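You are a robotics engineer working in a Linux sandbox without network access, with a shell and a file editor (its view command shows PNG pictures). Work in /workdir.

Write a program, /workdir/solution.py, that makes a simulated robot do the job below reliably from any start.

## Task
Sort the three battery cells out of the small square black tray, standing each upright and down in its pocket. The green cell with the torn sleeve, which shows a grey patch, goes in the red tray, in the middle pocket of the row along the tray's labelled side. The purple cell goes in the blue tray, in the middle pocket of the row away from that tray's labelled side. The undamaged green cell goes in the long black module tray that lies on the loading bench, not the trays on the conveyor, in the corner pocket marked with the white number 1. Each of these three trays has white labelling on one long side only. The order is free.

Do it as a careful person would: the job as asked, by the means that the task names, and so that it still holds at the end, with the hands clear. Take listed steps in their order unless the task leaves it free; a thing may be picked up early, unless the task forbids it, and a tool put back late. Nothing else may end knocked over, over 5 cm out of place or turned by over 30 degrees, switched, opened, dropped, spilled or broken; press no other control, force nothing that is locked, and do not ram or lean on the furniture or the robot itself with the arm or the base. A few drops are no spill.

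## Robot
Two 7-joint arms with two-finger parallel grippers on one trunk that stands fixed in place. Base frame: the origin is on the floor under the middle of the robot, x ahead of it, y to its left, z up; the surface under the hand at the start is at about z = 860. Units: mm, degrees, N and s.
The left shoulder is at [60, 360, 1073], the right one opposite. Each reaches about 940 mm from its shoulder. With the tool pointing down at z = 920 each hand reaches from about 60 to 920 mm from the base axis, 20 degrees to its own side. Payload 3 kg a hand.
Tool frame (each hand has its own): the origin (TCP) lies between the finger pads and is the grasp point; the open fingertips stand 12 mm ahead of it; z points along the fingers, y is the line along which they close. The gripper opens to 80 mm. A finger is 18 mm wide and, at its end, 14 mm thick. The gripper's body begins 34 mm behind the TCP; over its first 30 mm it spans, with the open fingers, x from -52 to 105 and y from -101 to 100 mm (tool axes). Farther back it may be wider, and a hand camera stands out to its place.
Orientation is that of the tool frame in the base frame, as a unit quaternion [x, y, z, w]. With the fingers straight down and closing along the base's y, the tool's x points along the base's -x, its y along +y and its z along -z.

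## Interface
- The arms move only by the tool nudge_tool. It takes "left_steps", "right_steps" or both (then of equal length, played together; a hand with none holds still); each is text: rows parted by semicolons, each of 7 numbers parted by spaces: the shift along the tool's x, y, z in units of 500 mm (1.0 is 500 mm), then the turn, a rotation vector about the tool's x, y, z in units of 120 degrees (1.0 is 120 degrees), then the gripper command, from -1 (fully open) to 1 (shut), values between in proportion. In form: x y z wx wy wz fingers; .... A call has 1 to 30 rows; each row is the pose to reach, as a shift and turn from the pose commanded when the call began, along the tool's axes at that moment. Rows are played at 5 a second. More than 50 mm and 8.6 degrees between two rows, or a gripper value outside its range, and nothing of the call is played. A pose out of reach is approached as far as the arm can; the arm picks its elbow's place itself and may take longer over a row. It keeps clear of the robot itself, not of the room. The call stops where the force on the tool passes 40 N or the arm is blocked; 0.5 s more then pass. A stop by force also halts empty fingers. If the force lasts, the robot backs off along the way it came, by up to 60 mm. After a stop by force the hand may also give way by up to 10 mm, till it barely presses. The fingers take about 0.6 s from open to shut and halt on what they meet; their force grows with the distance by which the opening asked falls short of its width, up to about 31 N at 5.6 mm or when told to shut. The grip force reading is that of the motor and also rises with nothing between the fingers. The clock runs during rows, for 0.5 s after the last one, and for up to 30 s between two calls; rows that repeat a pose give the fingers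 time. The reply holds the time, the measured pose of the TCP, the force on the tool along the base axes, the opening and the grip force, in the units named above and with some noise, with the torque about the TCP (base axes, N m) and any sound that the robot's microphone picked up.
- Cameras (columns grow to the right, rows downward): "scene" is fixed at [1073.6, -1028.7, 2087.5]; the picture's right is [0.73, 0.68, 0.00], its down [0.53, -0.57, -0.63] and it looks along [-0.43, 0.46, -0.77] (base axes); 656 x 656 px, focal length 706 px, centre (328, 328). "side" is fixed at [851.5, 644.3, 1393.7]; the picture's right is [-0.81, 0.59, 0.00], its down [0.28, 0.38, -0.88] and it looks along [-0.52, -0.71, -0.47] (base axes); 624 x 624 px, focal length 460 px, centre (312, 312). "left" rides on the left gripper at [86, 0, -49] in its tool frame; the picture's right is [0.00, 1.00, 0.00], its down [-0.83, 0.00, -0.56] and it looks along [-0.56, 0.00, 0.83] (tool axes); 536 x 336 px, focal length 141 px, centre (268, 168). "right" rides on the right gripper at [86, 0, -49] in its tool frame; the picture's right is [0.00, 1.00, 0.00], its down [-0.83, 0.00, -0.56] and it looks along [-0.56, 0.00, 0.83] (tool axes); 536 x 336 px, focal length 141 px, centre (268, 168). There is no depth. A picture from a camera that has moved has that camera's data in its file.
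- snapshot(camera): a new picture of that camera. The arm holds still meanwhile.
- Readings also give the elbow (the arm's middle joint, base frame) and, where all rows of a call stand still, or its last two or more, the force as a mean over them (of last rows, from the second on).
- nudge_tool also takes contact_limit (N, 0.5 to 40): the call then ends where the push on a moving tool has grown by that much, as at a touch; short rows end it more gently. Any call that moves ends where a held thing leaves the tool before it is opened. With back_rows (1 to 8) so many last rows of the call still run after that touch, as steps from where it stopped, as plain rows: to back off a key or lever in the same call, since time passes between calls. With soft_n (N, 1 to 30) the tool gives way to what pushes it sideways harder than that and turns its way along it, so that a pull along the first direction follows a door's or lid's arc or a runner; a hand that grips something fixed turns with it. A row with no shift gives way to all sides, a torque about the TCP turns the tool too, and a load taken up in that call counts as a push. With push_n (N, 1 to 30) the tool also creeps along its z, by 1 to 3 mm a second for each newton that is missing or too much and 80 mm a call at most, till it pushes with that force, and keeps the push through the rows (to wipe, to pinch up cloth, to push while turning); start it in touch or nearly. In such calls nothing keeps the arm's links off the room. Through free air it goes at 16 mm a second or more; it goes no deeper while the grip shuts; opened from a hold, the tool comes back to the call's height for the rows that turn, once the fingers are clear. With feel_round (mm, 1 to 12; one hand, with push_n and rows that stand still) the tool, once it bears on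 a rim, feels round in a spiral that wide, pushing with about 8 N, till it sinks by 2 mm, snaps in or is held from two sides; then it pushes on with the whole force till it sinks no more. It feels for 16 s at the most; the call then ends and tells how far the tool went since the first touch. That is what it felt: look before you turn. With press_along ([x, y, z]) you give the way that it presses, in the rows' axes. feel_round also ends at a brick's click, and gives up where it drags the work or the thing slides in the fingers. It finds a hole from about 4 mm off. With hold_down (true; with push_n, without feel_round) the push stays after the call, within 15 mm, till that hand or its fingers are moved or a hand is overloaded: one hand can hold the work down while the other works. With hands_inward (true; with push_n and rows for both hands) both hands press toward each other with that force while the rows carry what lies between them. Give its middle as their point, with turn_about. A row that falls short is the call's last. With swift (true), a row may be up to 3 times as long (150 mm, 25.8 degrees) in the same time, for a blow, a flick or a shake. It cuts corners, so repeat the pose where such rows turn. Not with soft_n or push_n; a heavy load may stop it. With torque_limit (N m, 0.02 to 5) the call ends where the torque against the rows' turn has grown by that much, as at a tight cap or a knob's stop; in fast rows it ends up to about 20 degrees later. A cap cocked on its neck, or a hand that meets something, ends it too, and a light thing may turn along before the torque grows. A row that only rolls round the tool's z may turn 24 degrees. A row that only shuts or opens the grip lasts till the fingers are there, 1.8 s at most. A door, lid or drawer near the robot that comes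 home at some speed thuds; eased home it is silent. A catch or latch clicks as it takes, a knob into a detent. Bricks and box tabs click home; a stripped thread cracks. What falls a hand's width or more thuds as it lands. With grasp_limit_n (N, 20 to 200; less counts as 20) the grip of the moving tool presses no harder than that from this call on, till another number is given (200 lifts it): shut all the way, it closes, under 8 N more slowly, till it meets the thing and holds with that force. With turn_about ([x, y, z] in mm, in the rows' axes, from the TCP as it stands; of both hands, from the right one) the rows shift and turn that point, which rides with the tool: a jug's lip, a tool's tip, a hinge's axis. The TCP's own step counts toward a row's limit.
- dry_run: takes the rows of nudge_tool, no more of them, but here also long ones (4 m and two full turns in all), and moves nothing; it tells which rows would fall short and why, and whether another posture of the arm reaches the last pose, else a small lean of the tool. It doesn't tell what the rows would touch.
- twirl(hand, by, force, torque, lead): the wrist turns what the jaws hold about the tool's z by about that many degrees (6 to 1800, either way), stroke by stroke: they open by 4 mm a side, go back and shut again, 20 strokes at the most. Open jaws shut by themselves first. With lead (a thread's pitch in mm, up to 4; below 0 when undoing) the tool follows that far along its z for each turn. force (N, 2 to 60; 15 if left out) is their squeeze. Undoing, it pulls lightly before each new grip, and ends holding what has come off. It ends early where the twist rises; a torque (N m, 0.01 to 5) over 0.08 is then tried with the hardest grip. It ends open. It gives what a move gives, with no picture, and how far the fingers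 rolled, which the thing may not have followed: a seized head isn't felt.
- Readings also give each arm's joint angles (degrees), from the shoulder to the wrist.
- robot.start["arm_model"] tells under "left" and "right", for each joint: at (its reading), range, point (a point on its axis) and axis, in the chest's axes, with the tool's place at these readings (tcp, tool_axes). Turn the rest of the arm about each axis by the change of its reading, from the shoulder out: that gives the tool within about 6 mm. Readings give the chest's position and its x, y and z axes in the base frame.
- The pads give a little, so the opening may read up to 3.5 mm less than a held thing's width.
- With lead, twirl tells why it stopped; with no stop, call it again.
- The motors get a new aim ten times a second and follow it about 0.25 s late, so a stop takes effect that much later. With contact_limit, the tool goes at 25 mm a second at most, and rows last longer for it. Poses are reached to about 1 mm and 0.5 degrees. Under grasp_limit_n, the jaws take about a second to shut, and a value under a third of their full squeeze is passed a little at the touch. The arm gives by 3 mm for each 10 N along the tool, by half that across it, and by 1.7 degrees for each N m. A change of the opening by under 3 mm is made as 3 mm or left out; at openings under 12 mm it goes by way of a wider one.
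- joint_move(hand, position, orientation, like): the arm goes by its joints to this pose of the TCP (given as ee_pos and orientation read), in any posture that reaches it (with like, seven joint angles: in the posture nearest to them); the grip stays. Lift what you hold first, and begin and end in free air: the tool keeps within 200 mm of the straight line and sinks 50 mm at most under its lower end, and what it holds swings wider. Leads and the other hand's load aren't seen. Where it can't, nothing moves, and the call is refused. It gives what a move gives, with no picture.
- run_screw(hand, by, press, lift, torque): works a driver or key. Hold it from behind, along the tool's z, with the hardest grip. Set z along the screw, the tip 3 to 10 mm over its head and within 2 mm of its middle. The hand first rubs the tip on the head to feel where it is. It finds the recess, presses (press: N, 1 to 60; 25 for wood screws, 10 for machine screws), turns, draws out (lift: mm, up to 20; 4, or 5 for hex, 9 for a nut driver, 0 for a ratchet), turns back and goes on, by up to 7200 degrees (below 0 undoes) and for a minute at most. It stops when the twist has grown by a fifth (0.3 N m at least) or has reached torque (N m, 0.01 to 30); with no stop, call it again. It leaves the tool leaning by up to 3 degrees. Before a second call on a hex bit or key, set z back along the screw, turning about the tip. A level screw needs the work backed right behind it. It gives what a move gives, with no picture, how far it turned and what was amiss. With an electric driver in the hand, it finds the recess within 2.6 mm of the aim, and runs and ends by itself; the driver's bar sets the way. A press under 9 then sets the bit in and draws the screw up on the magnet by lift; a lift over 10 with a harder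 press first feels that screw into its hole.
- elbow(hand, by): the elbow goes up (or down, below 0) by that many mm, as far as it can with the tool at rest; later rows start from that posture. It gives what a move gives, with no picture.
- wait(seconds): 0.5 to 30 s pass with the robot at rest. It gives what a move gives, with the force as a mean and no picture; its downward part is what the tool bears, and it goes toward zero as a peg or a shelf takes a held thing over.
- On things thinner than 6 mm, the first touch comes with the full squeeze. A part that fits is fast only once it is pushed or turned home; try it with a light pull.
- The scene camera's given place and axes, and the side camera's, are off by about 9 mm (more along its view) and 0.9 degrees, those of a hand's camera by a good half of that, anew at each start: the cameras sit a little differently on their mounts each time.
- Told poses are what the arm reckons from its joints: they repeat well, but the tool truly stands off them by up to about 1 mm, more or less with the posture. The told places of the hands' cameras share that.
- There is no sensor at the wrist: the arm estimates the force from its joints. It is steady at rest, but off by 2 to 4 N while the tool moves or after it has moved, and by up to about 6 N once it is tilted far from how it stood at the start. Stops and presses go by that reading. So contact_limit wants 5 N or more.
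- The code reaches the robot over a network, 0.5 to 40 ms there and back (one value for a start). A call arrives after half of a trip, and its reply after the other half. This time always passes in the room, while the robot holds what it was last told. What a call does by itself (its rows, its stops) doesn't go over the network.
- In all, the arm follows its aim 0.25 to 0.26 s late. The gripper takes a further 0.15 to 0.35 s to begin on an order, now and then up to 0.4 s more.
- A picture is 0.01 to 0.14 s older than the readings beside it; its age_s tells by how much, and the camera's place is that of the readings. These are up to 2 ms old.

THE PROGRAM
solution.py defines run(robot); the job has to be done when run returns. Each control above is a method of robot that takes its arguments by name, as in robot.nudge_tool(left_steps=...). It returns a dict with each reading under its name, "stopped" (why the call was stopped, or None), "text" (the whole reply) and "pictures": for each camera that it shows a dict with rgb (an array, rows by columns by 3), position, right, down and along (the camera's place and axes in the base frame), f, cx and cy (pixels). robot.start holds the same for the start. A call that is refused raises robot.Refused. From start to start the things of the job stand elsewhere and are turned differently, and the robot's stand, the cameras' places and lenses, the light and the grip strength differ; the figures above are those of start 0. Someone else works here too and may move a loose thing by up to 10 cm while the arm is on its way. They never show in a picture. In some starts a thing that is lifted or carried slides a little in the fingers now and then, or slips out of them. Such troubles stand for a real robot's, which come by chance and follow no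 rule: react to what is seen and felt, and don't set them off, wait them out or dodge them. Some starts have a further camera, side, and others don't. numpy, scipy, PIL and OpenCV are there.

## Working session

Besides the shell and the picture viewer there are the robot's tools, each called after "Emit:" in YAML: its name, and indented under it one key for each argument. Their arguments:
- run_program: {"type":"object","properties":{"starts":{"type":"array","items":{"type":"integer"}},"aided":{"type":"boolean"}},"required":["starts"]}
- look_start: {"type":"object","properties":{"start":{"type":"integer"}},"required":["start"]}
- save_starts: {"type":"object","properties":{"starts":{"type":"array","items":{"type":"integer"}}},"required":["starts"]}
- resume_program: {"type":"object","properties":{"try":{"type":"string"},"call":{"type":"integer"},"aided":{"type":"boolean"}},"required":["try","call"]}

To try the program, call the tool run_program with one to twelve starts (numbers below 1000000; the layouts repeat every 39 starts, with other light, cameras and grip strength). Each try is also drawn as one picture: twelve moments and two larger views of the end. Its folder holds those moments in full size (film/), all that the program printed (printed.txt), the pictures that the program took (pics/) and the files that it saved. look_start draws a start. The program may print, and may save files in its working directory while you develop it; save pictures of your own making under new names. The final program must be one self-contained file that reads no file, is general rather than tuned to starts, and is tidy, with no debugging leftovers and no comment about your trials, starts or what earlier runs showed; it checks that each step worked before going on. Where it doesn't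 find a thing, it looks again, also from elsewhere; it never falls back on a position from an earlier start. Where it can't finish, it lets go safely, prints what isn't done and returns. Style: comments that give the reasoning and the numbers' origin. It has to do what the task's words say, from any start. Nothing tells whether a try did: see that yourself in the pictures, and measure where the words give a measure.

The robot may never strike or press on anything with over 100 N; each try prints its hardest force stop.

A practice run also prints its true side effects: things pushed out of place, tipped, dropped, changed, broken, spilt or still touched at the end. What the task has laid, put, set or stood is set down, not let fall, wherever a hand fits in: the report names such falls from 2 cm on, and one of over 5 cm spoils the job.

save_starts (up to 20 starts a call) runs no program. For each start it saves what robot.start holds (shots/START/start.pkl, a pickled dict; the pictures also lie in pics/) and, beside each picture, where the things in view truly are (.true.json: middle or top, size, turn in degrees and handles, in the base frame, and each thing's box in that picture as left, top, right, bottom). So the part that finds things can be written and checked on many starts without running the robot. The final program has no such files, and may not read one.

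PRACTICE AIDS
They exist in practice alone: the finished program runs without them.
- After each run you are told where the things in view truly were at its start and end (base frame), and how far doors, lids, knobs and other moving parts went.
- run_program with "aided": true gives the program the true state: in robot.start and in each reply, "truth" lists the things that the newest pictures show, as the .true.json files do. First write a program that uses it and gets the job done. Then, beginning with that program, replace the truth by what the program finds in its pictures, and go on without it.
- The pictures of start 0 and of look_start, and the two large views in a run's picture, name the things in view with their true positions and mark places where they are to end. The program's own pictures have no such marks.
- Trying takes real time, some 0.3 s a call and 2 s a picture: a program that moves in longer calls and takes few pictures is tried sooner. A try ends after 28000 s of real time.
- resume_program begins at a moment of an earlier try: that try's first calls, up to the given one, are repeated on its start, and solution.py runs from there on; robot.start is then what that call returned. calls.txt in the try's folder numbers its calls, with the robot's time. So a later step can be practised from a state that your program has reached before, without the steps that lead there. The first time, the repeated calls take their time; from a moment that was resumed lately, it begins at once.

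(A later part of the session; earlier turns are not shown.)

Emit:
run_program:
  starts: [200,201,202,203,204,205,206,207,208,209,210,211]

```text
start 200: the program ran to its end; ended at 291 s after 272 calls; force stops 0; side effects: none; picture: runs/025_start200/film.png
truly, at the start (base frame, mm): torn battery cell middle [385.0, -38.0, 898.0], turned -179.0 degrees; reject tray middle front pocket top [406.0, 266.0, 864.0], turned 62.0 degrees; purple battery cell middle [529.0, -39.0, 898.0], turned 178.0 degrees; sample tray middle back pocket top [544.0, 95.0, 864.0], turned -14.0 degrees; green battery cell middle [374.0, -162.0, 898.0], turned 180.0 degrees; module tray front left corner pocket top [489.0, -942.0, 866.0], turned -23.0 degrees; sample tray middle [561.0, 91.0, 873.0], turned -14.0 degrees; tester contact pin middle [856.0, 305.0, 1026.0], slid to -0.0 (shut 0.0, open 4.0); tester contact lid middle [867.0, 305.0, 1004.0], turned to 100.0 degrees (shut 0.0, open 100.0); cell tester plug middle [1017.0, 150.0, 955.0], turned -90.0 degrees; tester power switch middle [774.0, 401.0, 912.0], turned to 0.0 degrees (shut 0.0, open 90.0); spare tray middle [452.0, -100.0, 870.0], turned 180.0 degrees; reject tray middle [397.0, 250.0, 873.0], turned 62.0 degrees; cell tester cord middle [969.0, 191.0, 875.0]; module tray middle [517.0, -699.0, 870.0], turned -23.0 degrees
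truly, at the end (base frame, mm): torn battery cell middle [405.0, 266.0, 896.0], turned -179.0 degrees; reject tray middle front pocket top [405.0, 266.0, 864.0], turned 62.0 degrees; purple battery cell middle [544.0, 95.0, 896.0], turned 178.0 degrees; sample tray middle back pocket top [544.0, 95.0, 864.0], turned -14.0 degrees; green battery cell middle [489.0, -942.0, 898.0], turned -180.0 degrees; module tray front left corner pocket top [489.0, -942.0, 866.0], turned -23.0 degrees; module tray middle [517.0, -699.0, 870.0], turned -23.0 degrees
truly, parts that move: tester contact pin slides from 0 (shut) to 4 (open) mm: -0 at the start, -0 to -0 on the way, -0 at the end; tester contact lid turns from 0 (shut) to 100 (open) degrees: 100 at the start, 100 to 100 on the way, 100 at the end; tester power switch turns from 0 (shut) to 90 (open) degrees: 0 at the start, 0 to 0 on the way, 0 at the end; kitchen scale tare button slides from 0 (shut) to 2 (open) mm: -0 at the start, -0 to -0 on the way, -0 at the end; scan button slides from 0 (shut) to 4 (open) mm: -0 at the start, -0 to -0 on the way, -0 at the end; charger start button slides from 0 (shut) to 4 (open) mm: -0 at the start, -0 to -0 on the way, -0 at the end; charger mode switch turns from -60 (shut) to 60 (open) degrees: 0 at the start, 0 to 0 on the way, 0 at the end; charger lid turns from 0 (shut) to 100 (open) degrees: 100 at the start, 100 to 100 on the way, 100 at the end
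The torn green cell stands in the red tray.
The purple cell stands in the blue tray.
The undamaged green cell stands in the module tray.

start 201: the program ran to its end; ended at 285 s after 264 calls; force stops 0; side effects: none; picture: runs/025_start201/film.png
truly, at the start (base frame, mm): torn battery cell middle [321.0, 62.0, 898.0], turned -179.0 degrees; reject tray middle front pocket top [289.0, 230.0, 864.0], turned 180.0 degrees; purple battery cell middle [465.0, 61.0, 898.0], turned 178.0 degrees; sample tray middle back pocket top [391.0, 209.0, 864.0], turned 0.0 degrees; green battery cell middle [310.0, -62.0, 898.0], turned 180.0 degrees; module tray front left corner pocket top [418.0, -240.0, 866.0], turned 164.0 degrees; tester contact lid middle [817.0, 405.0, 1004.0], turned to 100.0 degrees (shut 0.0, open 100.0); sample tray middle [409.0, 209.0, 873.0], turned 0.0 degrees; tester power switch middle [724.0, 501.0, 912.0], turned to 0.0 degrees (shut 0.0, open 90.0); spare tray middle [387.0, 0.0, 870.0], turned 180.0 degrees; reject tray middle [307.0, 230.0, 873.0], turned 180.0 degrees; cell tester plug middle [967.0, 250.0, 955.0], turned -90.0 degrees
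truly, at the end (base frame, mm): torn battery cell middle [288.0, 228.0, 896.0], turned -180.0 degrees; reject tray middle front pocket top [289.0, 229.0, 864.0], turned -180.0 degrees; purple battery cell middle [391.0, 208.0, 896.0], turned -167.0 degrees; sample tray middle back pocket top [391.0, 209.0, 864.0], turned 0.0 degrees; green battery cell middle [418.0, -240.0, 898.0], turned 180.0 degrees; module tray front left corner pocket top [418.0, -240.0, 866.0], turned 164.0 degrees; module tray middle [417.0, -484.0, 870.0], turned 164.0 degrees; tester power switch middle [724.0, 501.0, 912.0], turned to 0.0 degrees (shut 0.0, open 90.0)
truly, parts that move: tester contact lid turns from 0 (shut) to 100 (open) degrees: 100 at the start, 100 to 100 on the way, 100 at the end; tester power switch turns from 0 (shut) to 90 (open) degrees: 0 at the start, 0 to 0 on the way, 0 at the end; kitchen scale tare button slides from 0 (shut) to 2 (open) mm: -0 at the start, -0 to -0 on the way, -0 at the end; charger start button slides from 0 (shut) to 4 (open) mm: -0 at the start, -0 to -0 on the way, -0 at the end; charger mode switch turns from -60 (shut) to 60 (open) degrees: 0 at the start, 0 to 0 on the way, 0 at the end; scan button slides from 0 (shut) to 4 (open) mm: -0 at the start, -0 to -0 on the way, -0 at the end; charger lid turns from 0 (shut) to 100 (open) degrees: 100 at the start, 100 to 100 on the way, 100 at the end
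The torn green cell stands in the red tray.
The purple cell stands in the blue tray.
The undamaged green cell stands in the module tray.

start 202: the program ran to its end; ended at 342 s after 306 calls; force stops 0; side effects: none; picture: runs/025_start202/film.png
truly, at the start (base frame, mm): torn battery cell middle [433.0, 300.0, 898.0], turned -179.0 degrees; reject tray middle front pocket top [389.0, 599.0, 864.0], turned 51.0 degrees; purple battery cell middle [578.0, 300.0, 898.0], turned 178.0 degrees; sample tray middle back pocket top [669.0, 439.0, 864.0], turned -136.0 degrees; green battery cell middle [423.0, 176.0, 898.0], turned 180.0 degrees; module tray front left corner pocket top [570.0, -576.0, 866.0], turned 4.0 degrees; spare tray middle [500.0, 238.0, 870.0], turned 180.0 degrees; kitchen scale tare button middle [809.0, -195.0, 879.0], slid to -0.0 (shut 0.0, open 2.0); reject tray middle [378.0, 585.0, 873.0], turned 51.0 degrees; kitchen scale middle [895.0, -140.0, 869.0], turned -90.0 degrees; sample tray middle [656.0, 426.0, 873.0], turned -136.0 degrees; module tray middle [486.0, -347.0, 870.0], turned 4.0 degrees; scan button middle [882.0, -272.0, 890.0], slid to -0.0 (shut 0.0, open 4.0)
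truly, at the end (base frame, mm): torn battery cell middle [390.0, 600.0, 896.0], turned -180.0 degrees; reject tray middle front pocket top [390.0, 599.0, 864.0], turned 51.0 degrees; purple battery cell middle [668.0, 439.0, 896.0], turned -147.0 degrees; sample tray middle back pocket top [668.0, 439.0, 864.0], turned -136.0 degrees; green battery cell middle [570.0, -577.0, 898.0], turned 173.0 degrees; module tray front left corner pocket top [570.0, -576.0, 866.0], turned 4.0 degrees; reject tray middle [378.0, 585.0, 873.0], turned 51.0 degrees; module tray middle [486.0, -347.0, 870.0], turned 4.0 degrees
truly, parts that move: kitchen scale tare button slides from 0 (shut) to 2 (open) mm: -0 at the start, -0 to -0 on the way, -0 at the end; scan button slides from 0 (shut) to 4 (open) mm: -0 at the start, -0 to -0 on the way, -0 at the end; tester contact pin slides from 0 (shut) to 4 (open) mm: -0 at the start, -0 to -0 on the way, -0 at the end; tester contact lid turns from 0 (shut) to 100 (open) degrees: 100 at the start, 100 to 100 on the way, 100 at the end; tester power switch turns from 0 (shut) to 90 (open) degrees: 0 at the start, 0 to 0 on the way, 0 at the end; charger start button slides from 0 (shut) to 4 (open) mm: -0 at the start, -0 to -0 on the way, -0 at the end; charger mode switch turns from -60 (shut) to 60 (open) degrees: 0 at the start, 0 to 0 on the way, 0 at the end; charger lid turns from 0 (shut) to 100 (open) degrees: 100 at the start, 100 to 100 on the way, 100 at the end
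purple cell: the cell has slid in the fingers; looking again
The torn green cell stands in the red tray.
The purple cell stands in the blue tray.
The undamaged green cell stands in the module tray.

start 203: the program ran to its end; ended at 278 s after 255 calls; force stops 0; side effects: none; picture: runs/025_start203/film.png
truly, at the start (base frame, mm): torn battery cell middle [384.0, 43.0, 898.0], turned -179.0 degrees; reject tray middle front pocket top [406.0, 435.0, 864.0], turned 77.0 degrees; purple battery cell middle [528.0, 42.0, 898.0], turned 178.0 degrees; sample tray middle back pocket top [380.0, 233.0, 864.0], turned 167.0 degrees; green battery cell middle [373.0, -81.0, 898.0], turned 180.0 degrees; module tray front left corner pocket top [386.0, -419.0, 866.0], turned -180.0 degrees; sample tray middle [362.0, 237.0, 873.0], turned 167.0 degrees; reject tray middle [402.0, 418.0, 873.0], turned 77.0 degrees; tester contact lid middle [817.0, 305.0, 1004.0], turned to 100.0 degrees (shut 0.0, open 100.0); spare tray middle [450.0, -19.0, 870.0], turned 180.0 degrees; tester power switch middle [724.0, 401.0, 912.0], turned to 0.0 degrees (shut 0.0, open 90.0)
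truly, at the end (base frame, mm): torn battery cell middle [406.0, 436.0, 896.0], turned -135.0 degrees; reject tray middle front pocket top [406.0, 435.0, 864.0], turned 78.0 degrees; purple battery cell middle [380.0, 231.0, 896.0], turned 177.0 degrees; sample tray middle back pocket top [380.0, 232.0, 864.0], turned 167.0 degrees; green battery cell middle [386.0, -419.0, 898.0], turned 180.0 degrees; module tray front left corner pocket top [385.0, -419.0, 866.0], turned -180.0 degrees; module tray middle [453.0, -653.0, 870.0], turned -180.0 degrees; reject tray middle [402.0, 418.0, 873.0], turned 78.0 degrees
truly, parts that move: tester contact lid turns from 0 (shut) to 100 (open) degrees: 100 at the start, 100 to 100 on the way, 100 at the end; tester power switch turns from 0 (shut) to 90 (open) degrees: 0 at the start, 0 to 0 on the way, 0 at the end; kitchen scale tare button slides from 0 (shut) to 2 (open) mm: -0 at the start, -0 to -0 on the way, -0 at the end; scan button slides from 0 (shut) to 4 (open) mm: -0 at the start, -0 to -0 on the way, -0 at the end
The torn green cell stands in the red tray.
The purple cell stands in the blue tray.
The undamaged green cell stands in the module tray.

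start 204: the program ran to its end; ended at 329 s after 306 calls; force stops 0; side effects: none; picture: runs/025_start204/film.png
truly, at the start (base frame, mm): torn battery cell middle [411.0, -38.0, 898.0], turned -179.0 degrees; reject tray middle front pocket top [399.0, 207.0, 864.0], turned 109.0 degrees; purple battery cell middle [556.0, -38.0, 898.0], turned 178.0 degrees; sample tray middle back pocket top [628.0, 291.0, 864.0], turned 143.0 degrees; green battery cell middle [401.0, -162.0, 898.0], turned 180.0 degrees; module tray front left corner pocket top [485.0, -733.0, 866.0], turned -14.0 degrees; sample tray middle [614.0, 302.0, 873.0], turned 143.0 degrees; tester contact lid middle [917.0, 305.0, 1004.0], turned to 100.0 degrees (shut 0.0, open 100.0); spare tray middle [478.0, -100.0, 870.0], turned 180.0 degrees; tester power switch middle [824.0, 401.0, 912.0], turned to 0.0 degrees (shut 0.0, open 90.0); reject tray middle [405.0, 190.0, 873.0], turned 109.0 degrees; module tray middle [478.0, -489.0, 870.0], turned -14.0 degrees; cell tester plug middle [1067.0, 150.0, 955.0], turned -90.0 degrees; cell tester cord middle [1019.0, 192.0, 875.0]
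truly, at the end (base frame, mm): torn battery cell middle [399.0, 207.0, 896.0], turned 179.0 degrees; reject tray middle front pocket top [399.0, 207.0, 864.0], turned 109.0 degrees; purple battery cell middle [629.0, 291.0, 896.0], turned 179.0 degrees; sample tray middle back pocket top [628.0, 291.0, 864.0], turned 143.0 degrees; green battery cell middle [486.0, -733.0, 898.0], turned -178.0 degrees; module tray front left corner pocket top [485.0, -733.0, 866.0], turned -14.0 degrees; module tray middle [478.0, -489.0, 870.0], turned -14.0 degrees
truly, parts that move: tester contact lid turns from 0 (shut) to 100 (open) degrees: 100 at the start, 100 to 100 on the way, 100 at the end; tester power switch turns from 0 (shut) to 90 (open) degrees: 0 at the start, 0 to 0 on the way, 0 at the end; kitchen scale tare button slides from 0 (shut) to 2 (open) mm: -0 at the start, -0 to -0 on the way, -0 at the end; scan button slides from 0 (shut) to 4 (open) mm: -0 at the start, -0 to -0 on the way, -0 at the end; charger start button slides from 0 (shut) to 4 (open) mm: -0 at the start, -0 to -0 on the way, -0 at the end; charger mode switch turns from -60 (shut) to 60 (open) degrees: 0 at the start, 0 to 0 on the way, 0 at the end; charger lid turns from 0 (shut) to 100 (open) degrees: 100 at the start, 100 to 100 on the way, 100 at the end
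The torn green cell stands in the red tray.
The purple cell stands in the blue tray.
The undamaged green cell stands in the module tray.

start 205: the program ran to its end; ended at 309 s after 286 calls; force stops 0; side effects: none; picture: runs/025_start205/film.png
truly, at the start (base frame, mm): torn battery cell middle [436.0, 112.0, 898.0], turned -179.0 degrees; reject tray middle front pocket top [527.0, 416.0, 864.0], turned -168.0 degrees; purple battery cell middle [580.0, 111.0, 898.0], turned 178.0 degrees; sample tray middle back pocket top [755.0, 213.0, 864.0], turned -89.0 degrees; green battery cell middle [425.0, -12.0, 898.0], turned 180.0 degrees; module tray front left corner pocket top [623.0, -587.0, 866.0], turned 7.0 degrees; kitchen scale tare button middle [759.0, -295.0, 879.0], slid to -0.0 (shut 0.0, open 2.0); module tray middle [528.0, -362.0, 870.0], turned 7.0 degrees; spare tray middle [502.0, 50.0, 870.0], turned 180.0 degrees; reject tray middle [544.0, 420.0, 873.0], turned -168.0 degrees; kitchen scale middle [845.0, -240.0, 869.0], turned -90.0 degrees; tester contact lid middle [817.0, 455.0, 1004.0], turned to 100.0 degrees (shut 0.0, open 100.0)
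truly, at the end (base frame, mm): torn battery cell middle [527.0, 416.0, 896.0], turned -180.0 degrees; reject tray middle front pocket top [527.0, 416.0, 864.0], turned -168.0 degrees; purple battery cell middle [754.0, 213.0, 896.0], turned -180.0 degrees; sample tray middle back pocket top [754.0, 213.0, 864.0], turned -89.0 degrees; green battery cell middle [624.0, -587.0, 898.0], turned 180.0 degrees; module tray front left corner pocket top [623.0, -587.0, 866.0], turned 7.0 degrees; reject tray middle [544.0, 420.0, 873.0], turned -168.0 degrees; module tray middle [528.0, -362.0, 870.0], turned 7.0 degrees; tester power switch middle [724.0, 551.0, 912.0], turned to 0.0 degrees (shut 0.0, open 90.0); charger start button middle [705.0, -766.0, 904.0], slid to -0.0 (shut 0.0, open 4.0)
truly, parts that move: kitchen scale tare button slides from 0 (shut) to 2 (open) mm: -0 at the start, -0 to -0 on the way, -0 at the end; tester contact lid turns from 0 (shut) to 100 (open) degrees: 100 at the start, 100 to 100 on the way, 100 at the end; tester power switch turns from 0 (shut) to 90 (open) degrees: 0 at the start, 0 to 0 on the way, 0 at the end; charger start button slides from 0 (shut) to 4 (open) mm: -0 at the start, -0 to -0 on the way, -0 at the end; scan button slides from 0 (shut) to 4 (open) mm: -0 at the start, -0 to -0 on the way, -0 at the end; charger mode switch turns from -60 (shut) to 60 (open) degrees: 0 at the start, 0 to 0 on the way, 0 at the end; charger lid turns from 0 (shut) to 100 (open) degrees: 100 at the start, 100 to 100 on the way, 100 at the end
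The torn green cell stands in the red tray.
The purple cell stands in the blue tray.
The undamaged green cell stands in the module tray.

start 206: the program ran to its end; ended at 315 s after 290 calls; force stops 0; side effects: none; picture: runs/025_start206/film.png
truly, at the start (base frame, mm): torn battery cell middle [402.0, 12.0, 898.0], turned -179.0 degrees; reject tray middle front pocket top [490.0, 420.0, 864.0], turned 104.0 degrees; purple battery cell middle [546.0, 11.0, 898.0], turned 178.0 degrees; sample tray middle back pocket top [767.0, 86.0, 864.0], turned -116.0 degrees; green battery cell middle [391.0, -112.0, 898.0], turned 180.0 degrees; module tray front left corner pocket top [353.0, -801.0, 866.0], turned -4.0 degrees; tester contact pin middle [756.0, 355.0, 1026.0], slid to -0.0 (shut 0.0, open 4.0); spare tray middle [468.0, -50.0, 870.0], turned 180.0 degrees; tester contact lid middle [767.0, 355.0, 1004.0], turned to 100.0 degrees (shut 0.0, open 100.0); sample tray middle [759.0, 70.0, 873.0], turned -116.0 degrees; kitchen scale tare button middle [709.0, -395.0, 879.0], slid to -0.0 (shut 0.0, open 2.0); kitchen scale middle [795.0, -340.0, 869.0], turned -90.0 degrees; cell tester plug middle [917.0, 200.0, 955.0], turned -90.0 degrees
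truly, at the end (base frame, mm): torn battery cell middle [489.0, 420.0, 896.0], turned -179.0 degrees; reject tray middle front pocket top [490.0, 420.0, 864.0], turned 104.0 degrees; purple battery cell middle [768.0, 85.0, 896.0], turned 178.0 degrees; sample tray middle back pocket top [767.0, 86.0, 864.0], turned -116.0 degrees; green battery cell middle [354.0, -801.0, 898.0], turned 180.0 degrees; module tray front left corner pocket top [353.0, -801.0, 866.0], turned -4.0 degrees; module tray middle [303.0, -562.0, 870.0], turned -4.0 degrees; reject tray middle [494.0, 403.0, 873.0], turned 104.0 degrees; tester power switch middle [674.0, 451.0, 912.0], turned to 0.0 degrees (shut 0.0, open 90.0)
truly, parts that move: tester contact pin slides from 0 (shut) to 4 (open) mm: -0 at the start, -0 to -0 on the way, -0 at the end; tester contact lid turns from 0 (shut) to 100 (open) degrees: 100 at the start, 100 to 100 on the way, 100 at the end; kitchen scale tare button slides from 0 (shut) to 2 (open) mm: -0 at the start, -0 to -0 on the way, -0 at the end; tester power switch turns from 0 (shut) to 90 (open) degrees: 0 at the start, 0 to 0 on the way, 0 at the end; charger start button slides from 0 (shut) to 4 (open) mm: -0 at the start, -0 to -0 on the way, -0 at the end; charger mode switch turns from -60 (shut) to 60 (open) degrees: 0 at the start, 0 to 0 on the way, 0 at the end; charger lid turns from 0 (shut) to 100 (open) degrees: 100 at the start, 100 to 100 on the way, 100 at the end
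The torn green cell stands in the red tray.
The purple cell stands in the blue tray.
The undamaged green cell stands in the module tray.

start 207: the program ran to its end; ended at 402 s after 360 calls; force stops 0; side effects: none; picture: runs/025_start207/film.png
truly, at the start (base frame, mm): torn battery cell middle [384.0, 78.0, 898.0], turned -179.0 degrees; reject tray middle front pocket top [359.0, 211.0, 864.0], turned 10.0 degrees; purple battery cell middle [528.0, 77.0, 898.0], turned 178.0 degrees; sample tray middle back pocket top [604.0, 419.0, 864.0], turned 100.0 degrees; green battery cell middle [373.0, -46.0, 898.0], turned 180.0 degrees; module tray front left corner pocket top [323.0, -193.0, 866.0], turned -156.0 degrees; tester contact pin middle [806.0, 355.0, 1026.0], slid to -0.0 (shut 0.0, open 4.0); sample tray middle [601.0, 437.0, 873.0], turned 100.0 degrees; tester power switch middle [724.0, 451.0, 912.0], turned to 0.0 degrees (shut 0.0, open 90.0); tester contact lid middle [817.0, 355.0, 1004.0], turned to 100.0 degrees (shut 0.0, open 100.0); spare tray middle [450.0, 16.0, 870.0], turned 180.0 degrees; reject tray middle [341.0, 208.0, 873.0], turned 10.0 degrees
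truly, at the end (base frame, mm): torn battery cell middle [359.0, 211.0, 896.0], turned -176.0 degrees; reject tray middle front pocket top [359.0, 211.0, 864.0], turned 10.0 degrees; purple battery cell middle [604.0, 419.0, 896.0], turned 178.0 degrees; sample tray middle back pocket top [604.0, 419.0, 864.0], turned 100.0 degrees; green battery cell middle [319.0, -194.0, 898.0], turned 93.0 degrees; module tray front left corner pocket top [320.0, -194.0, 866.0], turned -155.0 degrees; module tray middle [479.0, -379.0, 870.0], turned -155.0 degrees; sample tray middle [601.0, 437.0, 873.0], turned 100.0 degrees
truly, parts that move: tester contact pin slides from 0 (shut) to 4 (open) mm: -0 at the start, -0 to -0 on the way, -0 at the end; tester power switch turns from 0 (shut) to 90 (open) degrees: 0 at the start, 0 to 0 on the way, 0 at the end; tester contact lid turns from 0 (shut) to 100 (open) degrees: 100 at the start, 100 to 100 on the way, 100 at the end; kitchen scale tare button slides from 0 (shut) to 2 (open) mm: -0 at the start, -0 to -0 on the way, -0 at the end; charger start button slides from 0 (shut) to 4 (open) mm: -0 at the start, -0 to -0 on the way, -0 at the end; charger mode switch turns from -60 (shut) to 60 (open) degrees: 0 at the start, 0 to 0 on the way, 0 at the end
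torn green cell: the cell has slid in the fingers; looking again
undamaged green cell: the cell does not go into its pocket; looking again
The torn green cell stands in the red tray.
The purple cell stands in the blue tray.
The undamaged green cell stands in the module tray.

start 208: the program ran to its end; ended at 367 s after 331 calls; force stops 0; side effects: none; picture: runs/025_start208/film.png
truly, at the start (base frame, mm): torn battery cell middle [334.0, 62.0, 898.0], turned -179.0 degrees; reject tray middle front pocket top [325.0, 426.0, 864.0], turned 145.0 degrees; purple battery cell middle [478.0, 61.0, 898.0], turned 178.0 degrees; sample tray middle back pocket top [566.0, 356.0, 864.0], turned 161.0 degrees; green battery cell middle [323.0, -62.0, 898.0], turned 180.0 degrees; module tray front left corner pocket top [501.0, -684.0, 866.0], turned -7.0 degrees; tester contact lid middle [817.0, 405.0, 1004.0], turned to 100.0 degrees (shut 0.0, open 100.0); spare tray middle [400.0, 0.0, 870.0], turned 180.0 degrees; sample tray middle [549.0, 362.0, 873.0], turned 161.0 degrees; tester power switch middle [724.0, 501.0, 912.0], turned to 0.0 degrees (shut 0.0, open 90.0); kitchen scale tare button middle [759.0, -345.0, 879.0], slid to -0.0 (shut 0.0, open 2.0); module tray middle [465.0, -443.0, 870.0], turned -7.0 degrees; cell tester plug middle [967.0, 250.0, 955.0], turned -90.0 degrees; kitchen scale middle [845.0, -290.0, 869.0], turned -90.0 degrees; cell tester cord middle [919.0, 291.0, 875.0]; reject tray middle [340.0, 416.0, 873.0], turned 145.0 degrees
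truly, at the end (base frame, mm): torn battery cell middle [326.0, 427.0, 896.0], turned -120.0 degrees; reject tray middle front pocket top [326.0, 427.0, 864.0], turned 145.0 degrees; purple battery cell middle [566.0, 356.0, 896.0], turned -166.0 degrees; sample tray middle back pocket top [566.0, 356.0, 864.0], turned 161.0 degrees; green battery cell middle [501.0, -685.0, 898.0], turned -176.0 degrees; module tray front left corner pocket top [501.0, -685.0, 866.0], turned -7.0 degrees; module tray middle [465.0, -443.0, 870.0], turned -7.0 degrees; reject tray middle [340.0, 416.0, 873.0], turned 145.0 degrees; sample tray middle [549.0, 362.0, 873.0], turned 161.0 degrees; tester power switch middle [724.0, 501.0, 912.0], turned to 0.0 degrees (shut 0.0, open 90.0)
truly, parts that move: tester contact lid turns from 0 (shut) to 100 (open) degrees: 100 at the start, 100 to 100 on the way, 100 at the end; tester power switch turns from 0 (shut) to 90 (open) degrees: 0 at the start, 0 to 0 on the way, 0 at the end; kitchen scale tare button slides from 0 (shut) to 2 (open) mm: -0 at the start, -0 to -0 on the way, -0 at the end; charger start button slides from 0 (shut) to 4 (open) mm: -0 at the start, -0 to -0 on the way, -0 at the end; charger mode switch turns from -60 (shut) to 60 (open) degrees: 0 at the start, 0 to 0 on the way, 0 at the end; scan button slides from 0 (shut) to 4 (open) mm: -0 at the start, -0 to -0 on the way, -0 at the end; charger lid turns from 0 (shut) to 100 (open) degrees: 100 at the start, 100 to 100 on the way, 100 at the end
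purple cell: the cell has slid in the fingers; looking again
undamaged green cell: the cell has slid in the fingers; looking again
The torn green cell stands in the red tray.
The purple cell stands in the blue tray.
The undamaged green cell stands in the module tray.

start 209: the program ran to its end; ended at 288 s after 246 calls; force stops 0; side effects: none; picture: runs/025_start209/film.png
truly, at the start (base frame, mm): torn battery cell middle [647.0, -38.0, 898.0], turned -179.0 degrees; reject tray middle front pocket top [522.0, 59.0, 864.0], turned 20.0 degrees; purple battery cell middle [791.0, -39.0, 898.0], turned 178.0 degrees; sample tray middle back pocket top [770.0, 390.0, 864.0], turned -93.0 degrees; green battery cell middle [636.0, -162.0, 898.0], turned 180.0 degrees; module tray front left corner pocket top [539.0, -327.0, 866.0], turned -171.0 degrees; reject tray middle [505.0, 53.0, 873.0], turned 20.0 degrees; spare tray middle [714.0, -100.0, 870.0], turned 180.0 degrees; sample tray middle [769.0, 372.0, 873.0], turned -93.0 degrees; tester power switch middle [924.0, 401.0, 912.0], turned to 0.0 degrees (shut 0.0, open 90.0); tester contact lid middle [1017.0, 305.0, 1004.0], turned to 100.0 degrees (shut 0.0, open 100.0)
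truly, at the end (base frame, mm): torn battery cell middle [522.0, 59.0, 896.0], turned -179.0 degrees; reject tray middle front pocket top [522.0, 59.0, 864.0], turned 20.0 degrees; purple battery cell middle [770.0, 390.0, 896.0], turned 178.0 degrees; sample tray middle back pocket top [770.0, 390.0, 864.0], turned -92.0 degrees; green battery cell middle [539.0, -327.0, 898.0], turned 180.0 degrees; module tray front left corner pocket top [538.0, -327.0, 866.0], turned -171.0 degrees; module tray middle [641.0, -548.0, 870.0], turned -171.0 degrees
truly, parts that move: tester power switch turns from 0 (shut) to 90 (open) degrees: 0 at the start, 0 to 0 on the way, 0 at the end; tester contact lid turns from 0 (shut) to 100 (open) degrees: 100 at the start, 100 to 100 on the way, 100 at the end; kitchen scale tare button slides from 0 (shut) to 2 (open) mm: -0 at the start, -0 to -0 on the way, -0 at the end
The torn green cell stands in the red tray.
The purple cell stands in the blue tray.
The undamaged green cell stands in the module tray.

start 210: the program ran to its end; ended at 275 s after 239 calls; force stops 0; side effects: none; picture: runs/025_start210/film.png
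truly, at the start (base frame, mm): torn battery cell middle [434.0, 89.0, 898.0], turned -179.0 degrees; reject tray middle front pocket top [436.0, 341.0, 864.0], turned 57.0 degrees; purple battery cell middle [578.0, 88.0, 898.0], turned 178.0 degrees; sample tray middle back pocket top [815.0, 217.0, 864.0], turned -161.0 degrees; green battery cell middle [423.0, -35.0, 898.0], turned 180.0 degrees; module tray front left corner pocket top [438.0, -227.0, 866.0], turned -168.0 degrees; reject tray middle [426.0, 326.0, 873.0], turned 57.0 degrees; spare tray middle [500.0, 27.0, 870.0], turned 180.0 degrees; tester contact pin middle [856.0, 355.0, 1026.0], slid to -0.0 (shut 0.0, open 4.0); tester power switch middle [774.0, 451.0, 912.0], turned to 0.0 degrees (shut 0.0, open 90.0); tester contact lid middle [867.0, 355.0, 1004.0], turned to 100.0 degrees (shut 0.0, open 100.0); module tray middle [553.0, -442.0, 870.0], turned -168.0 degrees
truly, at the end (base frame, mm): torn battery cell middle [437.0, 340.0, 896.0], turned -179.0 degrees; reject tray middle front pocket top [436.0, 341.0, 864.0], turned 57.0 degrees; purple battery cell middle [814.0, 216.0, 896.0], turned -92.0 degrees; sample tray middle back pocket top [814.0, 217.0, 864.0], turned -161.0 degrees; green battery cell middle [437.0, -228.0, 898.0], turned 177.0 degrees; module tray front left corner pocket top [437.0, -227.0, 866.0], turned -168.0 degrees; module tray middle [553.0, -442.0, 870.0], turned -168.0 degrees; reject tray middle [427.0, 325.0, 873.0], turned 57.0 degrees
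truly, parts that move: tester contact pin slides from 0 (shut) to 4 (open) mm: -0 at the start, -0 to -0 on the way, -0 at the end; tester power switch turns from 0 (shut) to 90 (open) degrees: 0 at the start, 0 to 0 on the way, 0 at the end; tester contact lid turns from 0 (shut) to 100 (open) degrees: 100 at the start, 100 to 100 on the way, 100 at the end; kitchen scale tare button slides from 0 (shut) to 2 (open) mm: -0 at the start, -0 to -0 on the way, -0 at the end; scan button slides from 0 (shut) to 4 (open) mm: -0 at the start, -0 to -0 on the way, -0 at the end
The torn green cell stands in the red tray.
The purple cell stands in the blue tray.
The undamaged green cell stands in the module tray.

start 211: the program ran to its end; ended at 276 s after 244 calls; force stops 0; side effects: none; picture: runs/025_start211/film.png
truly, at the start (base frame, mm): torn battery cell middle [347.0, 162.0, 898.0], turned -179.0 degrees; reject tray middle front pocket top [540.0, 430.0, 864.0], turned -67.0 degrees; purple battery cell middle [491.0, 161.0, 898.0], turned 178.0 degrees; sample tray middle back pocket top [639.0, 117.0, 864.0], turned 79.0 degrees; green battery cell middle [336.0, 38.0, 898.0], turned 180.0 degrees; module tray front left corner pocket top [308.0, -287.0, 866.0], turned -157.0 degrees; reject tray middle [533.0, 447.0, 873.0], turned -67.0 degrees; spare tray middle [413.0, 100.0, 870.0], turned 180.0 degrees; sample tray middle [642.0, 135.0, 873.0], turned 79.0 degrees; kitchen scale tare button middle [809.0, -245.0, 879.0], slid to -0.0 (shut 0.0, open 2.0)
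truly, at the end (base frame, mm): torn battery cell middle [541.0, 430.0, 896.0], turned -179.0 degrees; reject tray middle front pocket top [541.0, 430.0, 864.0], turned -67.0 degrees; purple battery cell middle [640.0, 117.0, 896.0], turned 178.0 degrees; sample tray middle back pocket top [640.0, 117.0, 864.0], turned 79.0 degrees; green battery cell middle [308.0, -287.0, 898.0], turned 180.0 degrees; module tray front left corner pocket top [308.0, -287.0, 866.0], turned -157.0 degrees; module tray middle [460.0, -478.0, 870.0], turned -157.0 degrees; reject tray middle [534.0, 446.0, 873.0], turned -67.0 degrees
truly, parts that move: kitchen scale tare button slides from 0 (shut) to 2 (open) mm: -0 at the start, -0 to -0 on the way, -0 at the end; tester power switch turns from 0 (shut) to 90 (open) degrees: 0 at the start, 0 to 0 on the way, 0 at the end; tester contact lid turns from 0 (shut) to 100 (open) degrees: 100 at the start, 100 to 100 on the way, 100 at the end; charger start button slides from 0 (shut) to 4 (open) mm: -0 at the start, -0 to -0 on the way, -0 at the end; charger mode switch turns from -60 (shut) to 60 (open) degrees: 0 at the start, 0 to 0 on the way, 0 at the end; charger lid turns from 0 (shut) to 100 (open) degrees: 100 at the start, 100 to 100 on the way, 100 at the end
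The torn green cell stands in the red tray.
The purple cell stands in the blue tray.
The undamaged green cell stands in the module tray.
```

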